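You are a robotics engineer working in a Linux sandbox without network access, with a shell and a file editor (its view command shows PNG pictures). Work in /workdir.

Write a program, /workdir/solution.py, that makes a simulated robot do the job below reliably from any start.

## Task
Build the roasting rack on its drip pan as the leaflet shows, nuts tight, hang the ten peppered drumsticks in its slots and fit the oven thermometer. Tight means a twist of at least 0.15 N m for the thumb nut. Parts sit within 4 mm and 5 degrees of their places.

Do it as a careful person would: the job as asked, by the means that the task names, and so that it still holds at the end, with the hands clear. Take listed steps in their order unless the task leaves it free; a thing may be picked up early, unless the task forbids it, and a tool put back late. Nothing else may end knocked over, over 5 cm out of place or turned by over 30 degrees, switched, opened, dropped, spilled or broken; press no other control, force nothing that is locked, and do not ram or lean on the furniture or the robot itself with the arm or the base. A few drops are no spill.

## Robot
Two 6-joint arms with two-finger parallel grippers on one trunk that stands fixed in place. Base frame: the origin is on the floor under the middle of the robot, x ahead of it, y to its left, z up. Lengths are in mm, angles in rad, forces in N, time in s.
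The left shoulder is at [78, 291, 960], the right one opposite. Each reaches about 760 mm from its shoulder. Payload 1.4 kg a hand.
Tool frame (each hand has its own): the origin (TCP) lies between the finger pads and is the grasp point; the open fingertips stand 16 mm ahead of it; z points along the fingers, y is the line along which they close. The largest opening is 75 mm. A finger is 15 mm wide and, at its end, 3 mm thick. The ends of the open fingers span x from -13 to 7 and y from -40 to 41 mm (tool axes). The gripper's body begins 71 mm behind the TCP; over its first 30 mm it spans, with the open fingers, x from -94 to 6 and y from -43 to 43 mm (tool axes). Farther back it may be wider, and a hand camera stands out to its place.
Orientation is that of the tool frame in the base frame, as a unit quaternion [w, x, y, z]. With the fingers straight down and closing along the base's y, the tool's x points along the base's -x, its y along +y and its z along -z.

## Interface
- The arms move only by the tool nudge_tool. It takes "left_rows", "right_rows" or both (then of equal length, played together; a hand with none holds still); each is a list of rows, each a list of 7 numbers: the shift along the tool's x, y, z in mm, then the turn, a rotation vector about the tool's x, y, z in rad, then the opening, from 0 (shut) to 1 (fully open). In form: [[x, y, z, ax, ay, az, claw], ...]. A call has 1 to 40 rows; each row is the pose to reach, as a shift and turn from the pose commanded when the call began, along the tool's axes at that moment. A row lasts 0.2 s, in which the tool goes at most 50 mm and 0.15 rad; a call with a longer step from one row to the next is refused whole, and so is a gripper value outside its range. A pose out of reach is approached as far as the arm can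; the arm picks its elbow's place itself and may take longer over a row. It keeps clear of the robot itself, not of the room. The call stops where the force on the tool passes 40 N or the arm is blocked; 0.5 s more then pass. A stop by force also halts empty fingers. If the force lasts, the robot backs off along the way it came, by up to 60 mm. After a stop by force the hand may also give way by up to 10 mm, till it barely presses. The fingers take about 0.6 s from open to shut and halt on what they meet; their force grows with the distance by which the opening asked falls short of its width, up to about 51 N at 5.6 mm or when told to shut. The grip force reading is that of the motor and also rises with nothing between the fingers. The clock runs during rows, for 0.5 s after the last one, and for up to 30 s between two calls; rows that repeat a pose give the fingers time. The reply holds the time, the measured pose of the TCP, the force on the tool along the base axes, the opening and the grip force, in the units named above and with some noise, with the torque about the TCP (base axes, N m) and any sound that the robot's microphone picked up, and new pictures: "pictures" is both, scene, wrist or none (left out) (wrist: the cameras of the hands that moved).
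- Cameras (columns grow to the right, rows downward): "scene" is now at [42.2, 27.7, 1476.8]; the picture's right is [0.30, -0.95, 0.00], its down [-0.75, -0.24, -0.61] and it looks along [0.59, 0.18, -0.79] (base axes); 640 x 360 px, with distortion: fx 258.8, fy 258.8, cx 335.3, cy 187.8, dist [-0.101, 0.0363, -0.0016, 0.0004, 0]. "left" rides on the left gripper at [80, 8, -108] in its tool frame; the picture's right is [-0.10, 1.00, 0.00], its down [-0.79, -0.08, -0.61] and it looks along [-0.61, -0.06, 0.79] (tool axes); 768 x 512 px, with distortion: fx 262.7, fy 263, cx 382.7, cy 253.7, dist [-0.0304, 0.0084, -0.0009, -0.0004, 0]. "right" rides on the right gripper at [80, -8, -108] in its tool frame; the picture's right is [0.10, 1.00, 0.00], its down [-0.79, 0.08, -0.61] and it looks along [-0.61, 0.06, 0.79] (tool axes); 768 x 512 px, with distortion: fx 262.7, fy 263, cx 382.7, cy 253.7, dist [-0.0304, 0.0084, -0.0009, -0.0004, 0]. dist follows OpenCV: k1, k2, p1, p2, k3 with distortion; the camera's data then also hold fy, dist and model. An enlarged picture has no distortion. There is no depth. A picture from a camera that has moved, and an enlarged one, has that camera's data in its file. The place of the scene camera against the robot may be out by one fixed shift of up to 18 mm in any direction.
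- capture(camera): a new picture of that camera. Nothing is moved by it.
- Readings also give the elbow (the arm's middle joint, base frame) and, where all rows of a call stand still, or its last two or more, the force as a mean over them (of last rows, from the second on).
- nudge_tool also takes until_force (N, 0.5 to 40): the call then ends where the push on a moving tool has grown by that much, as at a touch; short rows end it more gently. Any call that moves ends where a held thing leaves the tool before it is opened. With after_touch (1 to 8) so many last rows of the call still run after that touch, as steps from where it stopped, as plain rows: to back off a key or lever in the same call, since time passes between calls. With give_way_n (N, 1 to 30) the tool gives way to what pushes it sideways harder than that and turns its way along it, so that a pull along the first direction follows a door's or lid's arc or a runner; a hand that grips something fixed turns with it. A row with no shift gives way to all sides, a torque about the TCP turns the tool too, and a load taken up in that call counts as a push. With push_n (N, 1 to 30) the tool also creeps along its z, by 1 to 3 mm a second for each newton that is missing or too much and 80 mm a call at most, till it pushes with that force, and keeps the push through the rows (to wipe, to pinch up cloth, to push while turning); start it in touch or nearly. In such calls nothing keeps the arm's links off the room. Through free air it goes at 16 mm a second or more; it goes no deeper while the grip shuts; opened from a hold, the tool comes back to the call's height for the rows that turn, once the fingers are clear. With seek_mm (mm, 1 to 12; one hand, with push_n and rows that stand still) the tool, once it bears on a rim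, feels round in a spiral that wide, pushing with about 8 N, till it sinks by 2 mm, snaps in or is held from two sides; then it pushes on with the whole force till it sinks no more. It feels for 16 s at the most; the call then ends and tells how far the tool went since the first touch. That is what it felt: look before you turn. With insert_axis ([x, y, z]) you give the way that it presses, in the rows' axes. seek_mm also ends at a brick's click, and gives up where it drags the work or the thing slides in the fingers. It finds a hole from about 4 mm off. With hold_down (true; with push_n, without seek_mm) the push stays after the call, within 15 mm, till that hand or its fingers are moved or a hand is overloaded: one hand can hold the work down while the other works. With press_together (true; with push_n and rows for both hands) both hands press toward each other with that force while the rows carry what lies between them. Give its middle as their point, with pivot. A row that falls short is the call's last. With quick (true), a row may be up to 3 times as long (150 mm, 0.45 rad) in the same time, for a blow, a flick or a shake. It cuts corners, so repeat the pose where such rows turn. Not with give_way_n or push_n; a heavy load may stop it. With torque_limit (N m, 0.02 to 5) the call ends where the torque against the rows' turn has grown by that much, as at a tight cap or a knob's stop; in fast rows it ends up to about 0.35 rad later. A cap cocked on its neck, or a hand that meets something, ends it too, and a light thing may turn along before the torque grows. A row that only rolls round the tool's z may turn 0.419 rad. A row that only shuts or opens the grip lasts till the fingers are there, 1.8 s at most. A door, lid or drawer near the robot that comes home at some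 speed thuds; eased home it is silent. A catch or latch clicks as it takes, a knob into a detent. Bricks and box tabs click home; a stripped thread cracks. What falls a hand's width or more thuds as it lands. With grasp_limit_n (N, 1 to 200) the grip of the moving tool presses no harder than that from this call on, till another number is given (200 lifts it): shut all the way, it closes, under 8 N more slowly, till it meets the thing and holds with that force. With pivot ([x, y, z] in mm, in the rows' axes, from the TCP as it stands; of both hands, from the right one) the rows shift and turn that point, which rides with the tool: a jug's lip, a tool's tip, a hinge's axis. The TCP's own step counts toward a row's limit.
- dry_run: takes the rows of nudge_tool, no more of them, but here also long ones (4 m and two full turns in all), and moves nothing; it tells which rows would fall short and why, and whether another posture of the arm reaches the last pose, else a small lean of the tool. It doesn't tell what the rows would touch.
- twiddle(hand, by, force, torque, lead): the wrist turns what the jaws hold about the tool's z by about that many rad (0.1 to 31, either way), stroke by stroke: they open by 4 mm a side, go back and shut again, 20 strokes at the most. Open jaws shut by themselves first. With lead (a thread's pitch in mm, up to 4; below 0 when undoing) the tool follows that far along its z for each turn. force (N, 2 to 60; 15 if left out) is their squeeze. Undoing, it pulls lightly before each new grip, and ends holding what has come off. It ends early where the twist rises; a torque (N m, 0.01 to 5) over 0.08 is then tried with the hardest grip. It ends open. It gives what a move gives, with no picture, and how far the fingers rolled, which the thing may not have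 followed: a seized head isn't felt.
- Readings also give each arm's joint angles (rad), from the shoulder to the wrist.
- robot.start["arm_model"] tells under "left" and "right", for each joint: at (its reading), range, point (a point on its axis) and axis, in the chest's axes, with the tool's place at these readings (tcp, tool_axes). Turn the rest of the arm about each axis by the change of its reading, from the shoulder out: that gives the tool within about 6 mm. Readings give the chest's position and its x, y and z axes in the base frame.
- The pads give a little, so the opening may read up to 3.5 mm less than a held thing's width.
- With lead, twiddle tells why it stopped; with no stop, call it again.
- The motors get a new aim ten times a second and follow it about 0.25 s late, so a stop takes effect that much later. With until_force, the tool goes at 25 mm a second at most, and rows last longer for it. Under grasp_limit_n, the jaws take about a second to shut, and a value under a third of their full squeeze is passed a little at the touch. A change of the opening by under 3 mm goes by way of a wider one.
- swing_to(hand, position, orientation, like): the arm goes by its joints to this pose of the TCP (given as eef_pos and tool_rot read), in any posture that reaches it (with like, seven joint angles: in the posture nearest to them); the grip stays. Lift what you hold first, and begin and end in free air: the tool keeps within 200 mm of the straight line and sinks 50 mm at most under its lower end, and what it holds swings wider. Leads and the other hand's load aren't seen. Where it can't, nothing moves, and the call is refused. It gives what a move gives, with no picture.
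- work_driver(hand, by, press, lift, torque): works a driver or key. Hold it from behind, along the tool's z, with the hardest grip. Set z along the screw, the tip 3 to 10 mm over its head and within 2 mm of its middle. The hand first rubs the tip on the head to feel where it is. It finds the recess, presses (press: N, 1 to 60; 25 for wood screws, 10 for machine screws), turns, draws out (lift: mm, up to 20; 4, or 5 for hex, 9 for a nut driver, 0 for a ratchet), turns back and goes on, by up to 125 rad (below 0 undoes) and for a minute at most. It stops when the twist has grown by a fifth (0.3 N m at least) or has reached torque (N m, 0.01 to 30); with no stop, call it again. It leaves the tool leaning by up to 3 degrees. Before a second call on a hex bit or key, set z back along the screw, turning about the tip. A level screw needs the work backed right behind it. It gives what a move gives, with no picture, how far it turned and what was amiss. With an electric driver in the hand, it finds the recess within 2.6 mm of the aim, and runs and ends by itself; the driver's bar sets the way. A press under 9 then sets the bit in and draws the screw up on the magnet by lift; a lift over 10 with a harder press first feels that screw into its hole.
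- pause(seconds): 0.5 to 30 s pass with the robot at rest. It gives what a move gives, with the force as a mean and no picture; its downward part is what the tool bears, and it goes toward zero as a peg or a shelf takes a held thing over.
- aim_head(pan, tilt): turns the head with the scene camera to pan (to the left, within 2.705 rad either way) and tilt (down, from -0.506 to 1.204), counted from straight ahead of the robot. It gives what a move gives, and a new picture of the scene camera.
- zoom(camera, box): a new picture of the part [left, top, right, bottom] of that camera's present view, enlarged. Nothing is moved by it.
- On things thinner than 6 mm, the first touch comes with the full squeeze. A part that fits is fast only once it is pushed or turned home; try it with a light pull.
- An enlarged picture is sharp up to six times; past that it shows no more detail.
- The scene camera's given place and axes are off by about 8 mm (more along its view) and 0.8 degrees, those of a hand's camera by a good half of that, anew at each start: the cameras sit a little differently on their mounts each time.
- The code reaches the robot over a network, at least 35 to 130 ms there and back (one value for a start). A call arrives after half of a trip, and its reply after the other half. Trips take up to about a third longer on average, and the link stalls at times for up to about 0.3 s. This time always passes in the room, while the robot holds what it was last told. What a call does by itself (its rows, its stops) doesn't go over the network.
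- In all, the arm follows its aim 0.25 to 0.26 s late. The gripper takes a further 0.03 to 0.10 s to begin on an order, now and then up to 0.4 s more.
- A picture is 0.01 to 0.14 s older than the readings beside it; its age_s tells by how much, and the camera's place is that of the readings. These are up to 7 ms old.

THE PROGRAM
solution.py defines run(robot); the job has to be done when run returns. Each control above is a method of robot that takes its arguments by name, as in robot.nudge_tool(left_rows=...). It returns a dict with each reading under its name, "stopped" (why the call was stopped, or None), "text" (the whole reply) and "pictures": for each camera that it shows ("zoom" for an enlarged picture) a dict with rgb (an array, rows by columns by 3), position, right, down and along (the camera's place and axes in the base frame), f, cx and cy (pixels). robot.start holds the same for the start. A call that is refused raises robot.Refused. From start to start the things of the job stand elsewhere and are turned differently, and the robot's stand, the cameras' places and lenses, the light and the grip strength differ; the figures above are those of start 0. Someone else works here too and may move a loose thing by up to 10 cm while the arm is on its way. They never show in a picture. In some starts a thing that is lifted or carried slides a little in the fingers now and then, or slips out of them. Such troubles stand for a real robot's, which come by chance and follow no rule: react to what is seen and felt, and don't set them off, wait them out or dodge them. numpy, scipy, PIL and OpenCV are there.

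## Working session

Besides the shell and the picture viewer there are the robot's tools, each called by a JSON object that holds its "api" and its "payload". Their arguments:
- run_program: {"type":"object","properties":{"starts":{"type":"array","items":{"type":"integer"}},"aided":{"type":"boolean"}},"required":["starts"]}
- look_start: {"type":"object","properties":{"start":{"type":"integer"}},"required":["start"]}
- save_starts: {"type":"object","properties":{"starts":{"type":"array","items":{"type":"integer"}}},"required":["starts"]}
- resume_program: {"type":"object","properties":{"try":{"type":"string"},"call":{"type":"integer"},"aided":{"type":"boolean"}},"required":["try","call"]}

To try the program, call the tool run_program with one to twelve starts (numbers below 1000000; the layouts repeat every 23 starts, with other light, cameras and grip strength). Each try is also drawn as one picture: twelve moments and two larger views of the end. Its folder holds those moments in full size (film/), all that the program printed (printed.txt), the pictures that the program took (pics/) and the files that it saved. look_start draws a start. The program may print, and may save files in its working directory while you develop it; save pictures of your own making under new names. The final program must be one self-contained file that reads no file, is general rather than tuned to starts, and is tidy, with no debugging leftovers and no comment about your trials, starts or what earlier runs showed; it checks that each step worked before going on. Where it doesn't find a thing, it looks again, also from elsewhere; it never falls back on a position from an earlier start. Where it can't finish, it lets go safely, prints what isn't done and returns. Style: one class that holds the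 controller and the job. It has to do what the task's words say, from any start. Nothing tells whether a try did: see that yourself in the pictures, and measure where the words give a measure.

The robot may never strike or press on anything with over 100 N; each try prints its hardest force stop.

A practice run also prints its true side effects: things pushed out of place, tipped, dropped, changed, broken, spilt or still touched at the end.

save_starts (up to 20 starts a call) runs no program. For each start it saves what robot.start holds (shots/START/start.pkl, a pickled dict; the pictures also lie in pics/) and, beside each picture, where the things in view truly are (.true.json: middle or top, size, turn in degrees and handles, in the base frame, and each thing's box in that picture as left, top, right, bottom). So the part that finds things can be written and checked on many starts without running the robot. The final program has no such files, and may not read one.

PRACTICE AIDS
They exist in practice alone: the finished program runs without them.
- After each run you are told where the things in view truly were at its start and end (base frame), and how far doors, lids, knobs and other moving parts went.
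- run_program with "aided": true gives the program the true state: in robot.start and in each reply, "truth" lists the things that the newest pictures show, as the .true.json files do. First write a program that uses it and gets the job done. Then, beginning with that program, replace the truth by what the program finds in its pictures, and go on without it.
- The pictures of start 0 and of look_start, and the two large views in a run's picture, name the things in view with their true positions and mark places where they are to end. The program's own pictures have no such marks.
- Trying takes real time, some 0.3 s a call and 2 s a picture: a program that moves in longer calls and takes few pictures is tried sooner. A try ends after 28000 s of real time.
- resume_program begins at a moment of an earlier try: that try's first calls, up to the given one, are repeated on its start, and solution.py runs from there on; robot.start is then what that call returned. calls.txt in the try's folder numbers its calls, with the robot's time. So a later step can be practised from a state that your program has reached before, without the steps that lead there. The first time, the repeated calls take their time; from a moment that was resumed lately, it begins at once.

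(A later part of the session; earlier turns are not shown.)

```bash
cd /workdir/src; wc -l *; cat a_geo.py b_vis.py
```

```text
   281 a_geo.py
   196 b_vis.py
   407 c_parts.py
   291 d_arm.py
   246 e_look.py
   218 f_find.py
   390 g_handle.py
   130 h_job.py
     4 z_run.py
  2163 total
"""Builds the drumstick roaster: legs, plate, thumb nuts, drumsticks and thermometer.

All places are kept in the site frame, which goes with the drip pan: its origin lies on the floor
under the pan's middle, x runs along the pan away from the robot and z points up.
Lengths are in mm, angles in rad.
Every hand picture is matched to the edges of the kit, which keeps a model of each arm's errors
up to date; moves are planned through that model against boxes that stand for the things around.
"""
from contextlib import suppress
from types import SimpleNamespace as Record

import cv2
import numpy as np
from scipy.sparse.csgraph import dijkstra
from scipy.spatial.transform import Rotation

DEG = np.pi / 180
UP = np.array([0., 0., 1.])
HANDS = ("left", "right")

# The arm: six joints, mirrored so that both arms share one set of equations.
MIRROR = {"left": -1, "right": 1}
SHOULDER = {"left": np.array([60., 300., 960.]), "right": np.array([60., -300., 960.])}
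JOINT_AXES = (2, 1, 1, 1, 0, 2)
JOINT_OFFSETS = np.array([[0, 0, 0], [20, 0, 0], [0, 0, 264], [-60, 0, 245], [0, 0, 74], [0, 0, 0.]])
TOOL_OFFSET = np.array([44, 0, 166.3])
FOREARM, FOREARM_BEND = np.hypot(60, 245), np.arctan2(60, 245)
JOINT_LOW = np.array([-2.583, -1.535, FOREARM_BEND + 0.2, -1.535, -1.535, -2.059])
JOINT_HIGH = np.array([2.583, 2.059, 3.054, 1.535, 1.535, 2.059])
LINK_MASSES = ((1, 1.47, (0, 0, 132)), (2, 0.98, (-30, 0, 122)), (3, 0.47, (0, 0, 37)),
               (4, 0.4, (0, 0, 20)), (5, 0.5, (5, 0, 85)))
FULL_OPENING, JAW_ROOM, REGRASP_COST = 75.0, 16.0, 1.5
CAMERA_PLACE, CAMERA_AXIS = np.array([80., 0, -108]), np.array([-0.61, 0, 0.79])

# The arm's errors, as (usual value, spread). Per joint, in degrees: offset, sag per N m, slack
# that gravity takes up, slack behind the motor, and a part that changes from pose to pose.
# Then the shift of the shoulder, and the shift and turn of the camera on its mount.
ERROR_PRIOR = np.hstack([
    np.array([[0, -0.7, 0.7, 0.7, 0, 0], [1.0, 0.8, 0.8, 2.5, 1.5, 2.5]]) * DEG,
    np.array([[0, 0.07, -0.05, 0.5, 1, 0], [0, 0.02, 0.15, 0.3, 1.5, 0]]) * DEG,
    np.array([[0, 0, 0, 0.12, 0.15, 0.6], [0, 0, 0, 0.1, 0.25, 0.5]]) * DEG,
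    np.array([[-0.14, -0.07, -0.03, -0.03, -0.1, -0.07], [0.04, 0.04, 0.03, 0.03, 0.04, 0.04]]) * DEG,
    np.array([[0, 0, 0, 0, 0, 0], [0.07, 0.06, 0.08, 0.12, 0.15, 0.2]]) * DEG,
    [[0, 0, 0], [14, 12, 7]],
    [[0, 0, 0], [4, 4, 4]],
    np.array([[0, 0, 0], [0.5, 0.5, 0.5]]) * DEG])
PASSING, SHOULDER_SHIFT, MOUNT = slice(24, 30), slice(30, 33), slice(33, 39)

# Postures for measuring them: degrees aside from the pan, reach, height, and the lean, roll and tilt of the hand.
VIEWPOINTS = np.array([[0, 330, 1010, 5, 0, 0], [25, 380, 990, 12, 55, 0], [-5, 330, 990, 5, -50, 0],
                       [15, 470, 985, 40, 10, 0], [30, 330, 980, 0, 20, 25], [0, 400, 985, 20, -10, -20]])
HEAD = np.array([20., 0, 1480])

# The kit.
TABLE_TOP, MAT_TOP, PAN_FLOOR, PAN_RIM, SOCKET_TOP = 740.0, 749.8, 754.0, 768.8, 779.1
MAT_HALF, PAN_HALF, PLATE_HALF = (170, 440), (166.5, 92.5), (158, 70)
CORNERS = np.array([[143., 45], [143, -45], [-143, 45], [-143, -45]])
HOLES = np.c_[CORNERS, np.zeros(4)]
LEG_HALF, LEG_LENGTH, STUD_LENGTH = 6.0, 150.0, 16.0
PLATE_THICKNESS, BOSS_RADIUS, BOSS_HEIGHT = 3.0, 12.0, 27.0
PLATE_TOP = PAN_FLOOR + LEG_LENGTH + PLATE_THICKNESS
SLOTS, SLOT_SEAT = np.array([108., 54, 0, -54, -108]), 44.5
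KNUCKLE, STEM_LENGTH = 8.0, 68.0
THREAD_LENGTH, THREAD_PITCH, NUT_OPENING = 6.3, 1.0, 42.0
TABLE = (-210, -590), (350, 520)
MAT_COLOUR = np.array([1.61, 1, 0.96])

# Turning a nut: the squeeze that runs it down and slips once it is seated, the squeeze that tests it,
# and the twist, in N m over the arm's own friction, that it must resist then.
RUNNING_SQUEEZE, TESTING_SQUEEZE, TIGHT_TWIST = 18, 36, 0.22
# The squeeze under which a drumstick swings straight.
LOOSE_SQUEEZE = 1.5
# The ground is taken to lie a little lower than it does, so that fingertips may brush it.
BRUSH, ATTEMPTS = 3.5, 8


def frame(origin=(0, 0, 0), axes=np.eye(3)):
    """Pose matrices from origins and axes, of which either may be a stack."""
    origin, axes = np.asarray(origin, float), np.asarray(axes, float)
    pose = np.zeros(np.broadcast_shapes(origin.shape[:-1], axes.shape[:-2]) + (4, 4))
    pose[..., :3, :3], pose[..., :3, 3], pose[..., 3, 3] = axes, origin, 1
    return pose


def inverse(pose):
    return np.linalg.inv(pose)


def placed(pose, points):
    return np.asarray(points, float) @ np.swapaxes(pose[..., :3, :3], -1, -2) + pose[..., None, :3, 3]


def turn(vector):
    vector = np.array(vector, float)
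    return Rotation.from_rotvec(vector.reshape(-1, 3)).as_matrix().reshape(vector.shape + (3,))


def turn_of(axes):
    return Rotation.from_matrix(axes).as_rotvec()


def spin(axis, angle):
    """Turns about the x, y or z axis."""
    i, j = (axis + 1) % 3, (axis + 2) % 3
    axes = np.zeros(np.shape(angle) + (3, 3))
    axes[..., axis, axis] = 1
    axes[..., i, i] = axes[..., j, j] = np.cos(angle)
    axes[..., j, i], axes[..., i, j] = np.sin(angle), -np.sin(angle)
    return axes


def shifted(pose, shift):
    return frame(pose[..., :3, 3] + shift, pose[..., :3, :3])


def nudged(pose, change):
    """The pose shifted, and turned about its own origin, along the outer axes."""
    return frame(pose[:3, 3] + change[:3], turn(change[3:6]) @ pose[:3, :3])


def difference(goal, pose):
    return np.r_[goal[:3, 3] - pose[:3, 3], turn_of(goal[:3, :3] @ pose[:3, :3].T)]


def between(start, goal, count):
    change = difference(goal, start)
    return np.array([nudged(start, change * k / count) for k in range(1, count + 1)])


def pointing(heading, lean):
    """Tool axes with level jaws: the fingers point down, leant forward along the heading."""
    return spin(2, heading) @ spin(1, np.pi - np.asarray(lean))


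def heading_of(tool):
    return np.arctan2(-tool[0, 1], tool[1, 1])


def unit(vectors):
    return vectors / np.maximum(np.linalg.norm(vectors, axis=-1, keepdims=True), 1e-9)


def grid(*values):
    return [column.ravel() for column in np.meshgrid(*values, indexing="ij")]


def eased(count):
    """Shares of a way that is gone in about this many rows, with a gentle start and end."""
    return np.r_[0.4, np.arange(1, count) + 0.2, count, count + 0.4] / (count + 0.4)


def over_pan(points):
    return (np.abs(points[..., :2]) < np.add(PAN_HALF, 15)).all(-1)


def link_frames(joints):
    """The frames of the six links and the tool, from the shoulder."""
    frames, pose = [], np.eye(4)
    for k in range(6):
        pose = pose @ frame(JOINT_OFFSETS[k], spin(JOINT_AXES[k], joints[..., k]))
        frames.append(pose)
    return frames + [pose @ frame(TOOL_OFFSET)]


def joints_for(tool):
    """The joint angles for tool poses given from the shoulder; NaN where out of reach."""
    wrist = tool[..., :3, 3] - tool[..., :3, :3] @ TOOL_OFFSET
    swing = np.arctan2(wrist[..., 1], wrist[..., 0])
    axes = spin(2, -swing) @ tool[..., :3, :3]
    pitch = (np.arctan2(axes[..., 0, 2], axes[..., 2, 2]) + np.pi / 4) % (2 * np.pi) - np.pi / 4
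    out = np.hypot(wrist[..., 0], wrist[..., 1]) - 20 - 74 * np.sin(pitch)
    height = wrist[..., 2] - 74 * np.cos(pitch)
    cosine = (out ** 2 + height ** 2 - 264 ** 2 - FOREARM ** 2) / (2 * 264 * FOREARM)
    bend = np.arccos(np.where(np.abs(cosine) <= 1, cosine, np.nan))
    upper = np.arctan2(out, height) - np.arctan2(FOREARM * np.sin(bend), 264 + FOREARM * cosine)
    elbow = bend + FOREARM_BEND
    return np.stack([swing, upper, elbow, pitch - upper - elbow, -np.arcsin(np.clip(axes[..., 1, 2], -1, 1)),
                     np.arctan2(axes[..., 1, 0], axes[..., 1, 1])], -1)


def joint_margin(joints):
    """How far the joints are from their ends; near full stretch, 100 mm of reach to spare count as 1 rad."""
    spare = 0.645 * ((joints[..., 2] - FOREARM_BEND) ** 2 - 0.04)
    return np.nan_to_num(np.minimum(np.minimum(joints - JOINT_LOW, JOINT_HIGH - joints).min(-1), spare), nan=-1)


def gravity_torques(joints, load):
    frames = link_frames(joints)
    torques = np.zeros(joints.shape)
    for link, mass, centre in LINK_MASSES + ((6, load, (0, 0, 0)),):
        centre = placed(frames[link], [centre])[..., 0, :]
        for k in range(min(link, 5) + 1):
            moment = np.cross(centre - frames[k][..., :3, 3], -9.81e-3 * mass * UP)
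            torques[..., k] += (moment * frames[k][..., :3, JOINT_AXES[k]]).sum(-1)
    return torques


def friction_play(torques):
    """How far each joint trails its command while it moves."""
    return np.array([3, 4.5, 6, 8, 8, 7]) * 1e-3 + np.abs(torques) * np.array([0, 0.9, 0.9, 1.5, 0, 0]) * 1e-3


def load_lead(joints, load):
    """How far a load pulls each joint from its command."""
    return (gravity_torques(joints, 0) - gravity_torques(joints, load)) / np.array([150, 150, 130, 80, 40, 40])


def balls_along(start, end, radius, count):
    return np.c_[np.linspace(start, end, count), np.full(count, radius)]


def gripper_balls(hand, opening):
    """Balls (x, y, z, radius) that fill the hand, in the tool frame."""
    balls = []
    for z, thickness, back, count in ((14, 3.4, -5, 3), (8, 4, -10, 3), (2, 5, -16, 4), (-5, 7, -22, 4),
                                      (-13, 9, -29, 4), (-22, 13, -37, 4), (-33, 18, -50, 4), (-52, 32, -92, 4)):
        radius = thickness / 2
        for y in (-opening / 2 - radius, opening / 2 + radius):
            balls.append(balls_along((6 - radius, y, z), (back + radius, y, z), radius, count))
    balls += [balls_along((-80, y, -84), (-8, y, -84), 17, 4) for y in (-30, 0, 30)]
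    balls += [balls_along((-44, 0, -112), (-44, 0, -166), 32, 3), balls_along((-4, 0, -120), (64, 0, -120), 9, 6),
              [[85, -8 * MIRROR[hand], -116, 17]]]
    return np.vstack(balls)


ARM_BALLS = ((2, balls_along((-55, 0, 30), (-60, 0, 245), 42, 5)),
             (3, np.array([[0, 0, 37, 38], [-58, 0, 74, 40], [-20, 0, 74, 36]])))


def box(pose, half, radius=0.0):
    """An obstacle: a box of these half sizes, swollen by a radius."""
    extent = np.abs(pose[:3, :3]) @ half + radius
    return Record(into=inverse(pose), half=np.array(half, float), radius=radius, low=pose[:3, 3] - extent, high=pose[:3, 3] + extent)


def corners_of(low, high):
    return np.array(grid(*zip(low, high)), float).T


def block(low, high, pose=np.eye(4)):
    low, high = np.array(low, float), np.array(high, float)
    return box(pose @ frame((low + high) / 2), (high - low) / 2)


def robot_boxes(chest):
    """The trunk and the neck, from a pose midway between the shoulders."""
    return [box(chest @ frame((-60, 0, -260)), (150, 380, 270)), box(chest @ frame((-60, 0, 240)), (90, 60, 400))]


def pan_boxes():
    x, y = PAN_HALF
    return ([block((-x, -y, TABLE_TOP), (x, y, PAN_FLOOR))]
            + [block((-x, side - 2, TABLE_TOP), (x, side + 2, PAN_RIM)) for side in (2 - y, y - 2)]
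            + [block((end - 2, -y, TABLE_TOP), (end + 2, y, PAN_RIM)) for end in (2 - x, x - 2)])


def distances(points, boxes, most=75.0):
    """From each point, of a list or a stack of lists, to the nearest box."""
    nearest = np.full(points.shape[:-1], most)
    lists = points.reshape(-1, *points.shape[-2:])
    low, high = lists.min(0, initial=1e4) - most, lists.max(0, initial=-1e4) + most
    for each in boxes:
        near = ((high > each.low) & (low < each.high)).all(1)
        if near.any():
            excess = np.abs(points[..., near, :] @ each.into[:3, :3].T + each.into[:3, 3]) - each.half
            outside, deepest = np.maximum(excess, 0), np.maximum(np.maximum(excess[..., 0], excess[..., 1]), excess[..., 2])
            gap = np.sqrt(np.einsum("...i,...i", outside, outside)) + np.minimum(deepest, 0) - each.radius
            nearest[..., near] = np.minimum(nearest[..., near], gap)
    return nearest


def in_sight(eye, points, boxes):
    """Which points no box hides from the eye."""
    if not len(boxes):
        return np.ones(len(points), bool)
    into, reach = np.array([each.into for each in boxes]), np.array([[each.half + each.radius] for each in boxes])
    start = placed(into, [eye])
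    span = placed(into, points) - start + 1e-9
    first, second = (-reach - start) / span, (reach - start) / span
    enter, leave = np.minimum(first, second).max(2), np.maximum(first, second).min(2)
    return ~((enter < leave) & (leave > 0) & (enter < 1 - 4 / np.linalg.norm(span, axis=2))).any(0)

# Edges are arrays of rows (x, y, z, and the edge's direction there).

def line_edges(start, end, count):
    start, end = np.array(start, float), np.array(end, float)
    along = (np.arange(count)[:, None] + 0.5) / count
    return np.hstack([start + (end - start) * along, np.tile((end - start) / np.linalg.norm(end - start), (count, 1))])


def polygon_edges(corners, z, step):
    corners = np.c_[corners, np.full(len(corners), z)]
    return np.vstack([line_edges(a, b, max(1, round(np.linalg.norm(b - a) / step)))
                      for a, b in zip(corners, np.roll(corners, -1, 0))])


def arc_edges(centre, radius, angles):
    outward = np.c_[np.cos(angles), np.sin(angles), np.zeros(len(angles))]
    return np.hstack([centre + radius * outward, np.cross(UP, outward)])


def ring_edges(centre, radius, count):
    return arc_edges(centre, radius, np.arange(count) * 2 * np.pi / count)


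def rectangle_edges(centre, half, step, rounding=0):
    """The anticlockwise outline of a level rectangle."""
    edges = []
    for k in range(4):
        a, b = half if k % 2 == 0 else half[::-1]
        side = [line_edges((a, rounding - b, 0), (a, b - rounding, 0), max(2, round(2 * (b - rounding) / step)))]
        if rounding:
            side.append(arc_edges((a - rounding, b - rounding, 0), rounding, np.array([15, 45, 75]) * DEG))
        edges.append(edges_at(frame(centre, spin(2, k * np.pi / 2)), np.vstack(side)))
    return np.vstack(edges)


def edges_at(pose, edges):
    return np.concatenate([placed(pose, edges[:, :3]), edges[:, 3:] @ np.swapaxes(pose[..., :3, :3], -1, -2)], -1)


def faces(eye, edges):
    """For an anticlockwise level outline: where the wall under it faces the eye."""
    return ((eye - edges[:, :3]) * np.cross(edges[:, 3:], UP)).sum(1) > 0


def plate_outline(step):
    """The plate's top face, with its middle at the origin."""
    side = [(-158, -70)]
    for x in SLOTS[::-1]:
        side += [(x - 13.5, -70), (x - 9, -62), (x - 9, -34), (x + 9, -34), (x + 9, -62), (x + 13.5, -70)]
    side = np.array(side + [(158, -70)])
    return polygon_edges(np.vstack([side, -side]), 0, step)


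def camera_pose(picture):
    axes = np.array([picture["right"], picture["down"], picture["along"]], float).T
    return frame(picture["position"], Rotation.from_matrix(axes).as_matrix())


def make_view(picture, pose, gains=1.0):
    """An undistorted picture with its camera, and a soft copy with these gains on its colours."""
    image, focal = np.ascontiguousarray(picture["rgb"]), picture["f"]
    centre = np.array([picture["cx"], picture["cy"]]) - 0.5
    if picture.get("dist") is not None:
        ideal = np.array([[focal, 0, centre[0]], [0, focal, centre[1]], [0, 0, 1]])
        lens = ideal.copy()
        lens[1, 1] = picture.get("fy", focal)
        image = cv2.undistort(image, lens, np.array(picture["dist"], float), None, ideal)
    return Record(image=image, soft=cv2.GaussianBlur(image * np.float32(gains), (0, 0), 0.8), focal=focal, centre=centre,
                  pose=pose, scale=max(1, focal / 263) ** 0.7, mask=np.zeros(image.shape[:2], np.uint8))


def project(view, points):
    local = (points - view.pose[:3, 3]) @ view.pose[:3, :3]
    return view.centre + view.focal * local[..., :2] / np.maximum(local[..., 2:], 1e-3)


def sample(image, pixels):
    flat = np.clip(pixels, -9, 9999).reshape(-1, 2).astype(np.float32)
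    rows = np.resize(flat, (len(flat) // 1000 + 1, 1000, 2))
    values = cv2.remap(image, rows, None, cv2.INTER_LINEAR, borderMode=cv2.BORDER_REPLICATE)
    return values.reshape((-1,) + image.shape[2:])[:len(flat)].reshape(pixels.shape[:-1] + image.shape[2:])


def in_view(view, pixels, border=3):
    height, width = view.image.shape[:2]
    inside = ((pixels > border) & (pixels < np.array([width, height]) - 1 - border)).all(-1)
    return inside if view.mask is None else inside & (sample(view.mask, pixels) == 0)


def project_edges(view, edges):
    """The pixels of edges, and unit normals that point to their right as seen in the picture."""
    pixels = project(view, edges[..., :3])
    along = project(view, edges[..., :3] + 0.3 * edges[..., 3:]) - pixels
    return pixels, unit(along)[..., ::-1] * [-1, 1]


def thinned(view, edges):
    """The edges in view, without those that crowd together in the picture."""
    pixels = project(view, edges[:, :3])
    first = np.unique(pixels // 5, axis=0, return_index=True)[1]
    return edges[first[in_view(Record(image=view.image, mask=None), pixels[first], -40)]]


def match_edges(view, edges, reach):
    """For each edge, the strongest step in colour within reach of it."""
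    reach = np.ceil(reach * view.scale)
    pixels, normals = project_edges(view, edges)
    seen = in_view(view, pixels, reach + 2)
    offsets = np.arange(-reach - 1, reach + 1.01, 0.5)
    across = pixels[:, None] + offsets[:, None] * normals[:, None]
    profile = sum(sample(view.soft, across + k * normals[:, None, ::-1] * [1, -1]) for k in (-1.5, 0, 1.5)) / 3
    steps, offsets = np.linalg.norm(profile[:, 2:] - profile[:, :-2], axis=2), offsets[1:-1]
    best = np.clip(np.argmax(steps * np.exp(-0.5 * (offsets / reach) ** 2), 1), 1, len(offsets) - 2)
    before, peak, after = (steps[np.arange(len(best)), best + k] for k in (-1, 0, 1))
    offset = offsets[best] + 0.5 * np.clip(0.5 * (before - after) / np.minimum(before - 2 * peak + after, -1e-6), -1, 1)
    return pixels + normals * offset[:, None], normals, seen, seen & (peak > 4) & (np.abs(offset) < reach - 0.5)


def fit_edges(views, shape, spread, reaches=(6, 3, 2), start=None):
    """Finds the parameters at which shape(parameters, view) lies on the edges in the views.

    The spread is that of the parameters about zero, as deviations or as a covariance."""
    spread = np.asarray(spread, float)
    covariance = spread if spread.ndim == 2 else np.diag(spread ** 2)
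    prior, probes = np.linalg.inv(covariance), np.diag(np.sqrt(np.diag(covariance)) * 1e-3)
    values = np.zeros(len(prior)) if start is None else np.array(start, float)
    for reach in reaches:
        matches = [match_edges(view, shape(values, view), reach) for view in views]

        def misses(at):
            return np.concatenate([((project(view, shape(at, view)[:, :3]) - pixels) * normals).sum(1)[found] / view.scale
                                   for view, (pixels, normals, _, found) in zip(views, matches)])

        miss = misses(values)
        slopes = np.array([(misses(values + probe) - miss) / probe.sum() for probe in probes]).T
        step = np.zeros(len(values))
        for width in np.geomspace(reach / 2, max(0.3, reach / 6), 6):
            weights = 1 / (1 + ((miss + slopes @ step) / width) ** 2) / (0.1 + len(miss) / 200)
            information = slopes.T @ (slopes * weights[:, None])
            step = -np.linalg.solve(information + prior, slopes.T @ (weights * miss) + prior @ values)
        values = values + step
    hits = int((np.abs(miss + slopes @ step) < 0.9).sum())
    return Record(values=values, covariance=np.linalg.inv(information + prior), hits=hits,
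                  share=hits / max(1, sum(match[2].sum() for match in matches)))


def redness(view):
    """A picture that is light on the mat, and dark on wood, which is more yellow, and on grey."""
    return 500 * np.clip(cv2.GaussianBlur(np.log(view.soft + 10) @ np.float32([1, -2, 1]), (0, 0), 1), 0.1, 0.3)[..., None]


def finger_edges(opening):
    """The outline of both fingers as the hand's camera sees it, in the tool frame."""
    edges = np.vstack([line_edges((6.3, 2.3, 15), (7, 7.4, -14.4), 10)[:-1], line_edges((7, 7.4, -14.4), (8.2, 23.5, -54.7), 12)[1:-3],
                       line_edges((7, 0.25, 14.8), (-5.6, -0.3, 16.2), 4), line_edges((-5.6, -0.3, 16.2), (-41, 1.2, -25), 14)[1:],
                       [[6.1, 1.8, 15.4, 0, 1, 0]]]) + [0, opening / 2, 0, 0, 0, 0]
    return np.vstack([edges, edges * [1, -1, 1, 1, -1, 1]])


def edge_field(image, blur):
    """Where a picture has steps in colour, and their direction as a doubled angle."""
    down, across = np.gradient(image, axis=(0, 1))
    strength = (down ** 2 + across ** 2).sum(2) + 64
    field = np.dstack([(across ** 2 - down ** 2).sum(2) / strength, 2 * (across * down).sum(2) / strength])
    return cv2.GaussianBlur(field, (0, 0), blur)


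def edge_scores(view, field, edges):
    """For stacks of edges: how much of each stack lies along steps in colour."""
    scores = []
    for part in np.array_split(edges, len(edges) // 2000 + 1):
        pixels, normals = project_edges(view, part)
        doubled = np.stack([normals[..., 0] ** 2 - normals[..., 1] ** 2, 2 * normals[..., 0] * normals[..., 1]], -1)
        scores.append(((sample(field, pixels) * doubled).sum(-1) * in_view(view, pixels)).mean(-1))
    return np.concatenate(scores)


def level_search(view, image, edges, stages):
    """The shift and turn on the level that lay some edges best on the steps in an image.

    A stage is: a step in place, a step in angle, how many steps are tried each way in x, y and angle, and a blur."""
    best = np.eye(4)
    for shift, angle, counts, blur in stages:
        x, y, yaw = grid(*(np.arange(-count, count + 1) for count in counts))
        poses = best @ frame(shift * np.c_[x, y, 0 * x], spin(2, angle * yaw))
        best = poses[np.argmax(edge_scores(view, edge_field(image, blur), edges_at(poses, edges)))]
    return best


def cover(mask, view, centres, radii):
    """Marks what these balls hide."""
    depths = (centres - view.pose[:3, 3]) @ view.pose[:3, 2]
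    for pixel, radius in zip(project(view, centres[depths > 0]), (view.focal * radii / np.maximum(depths, 30))[depths > 0]):
        cv2.circle(mask, tuple(int(v) for v in np.clip(pixel, -5000, 5000)), int(radius), 255, -1)
    return mask
```

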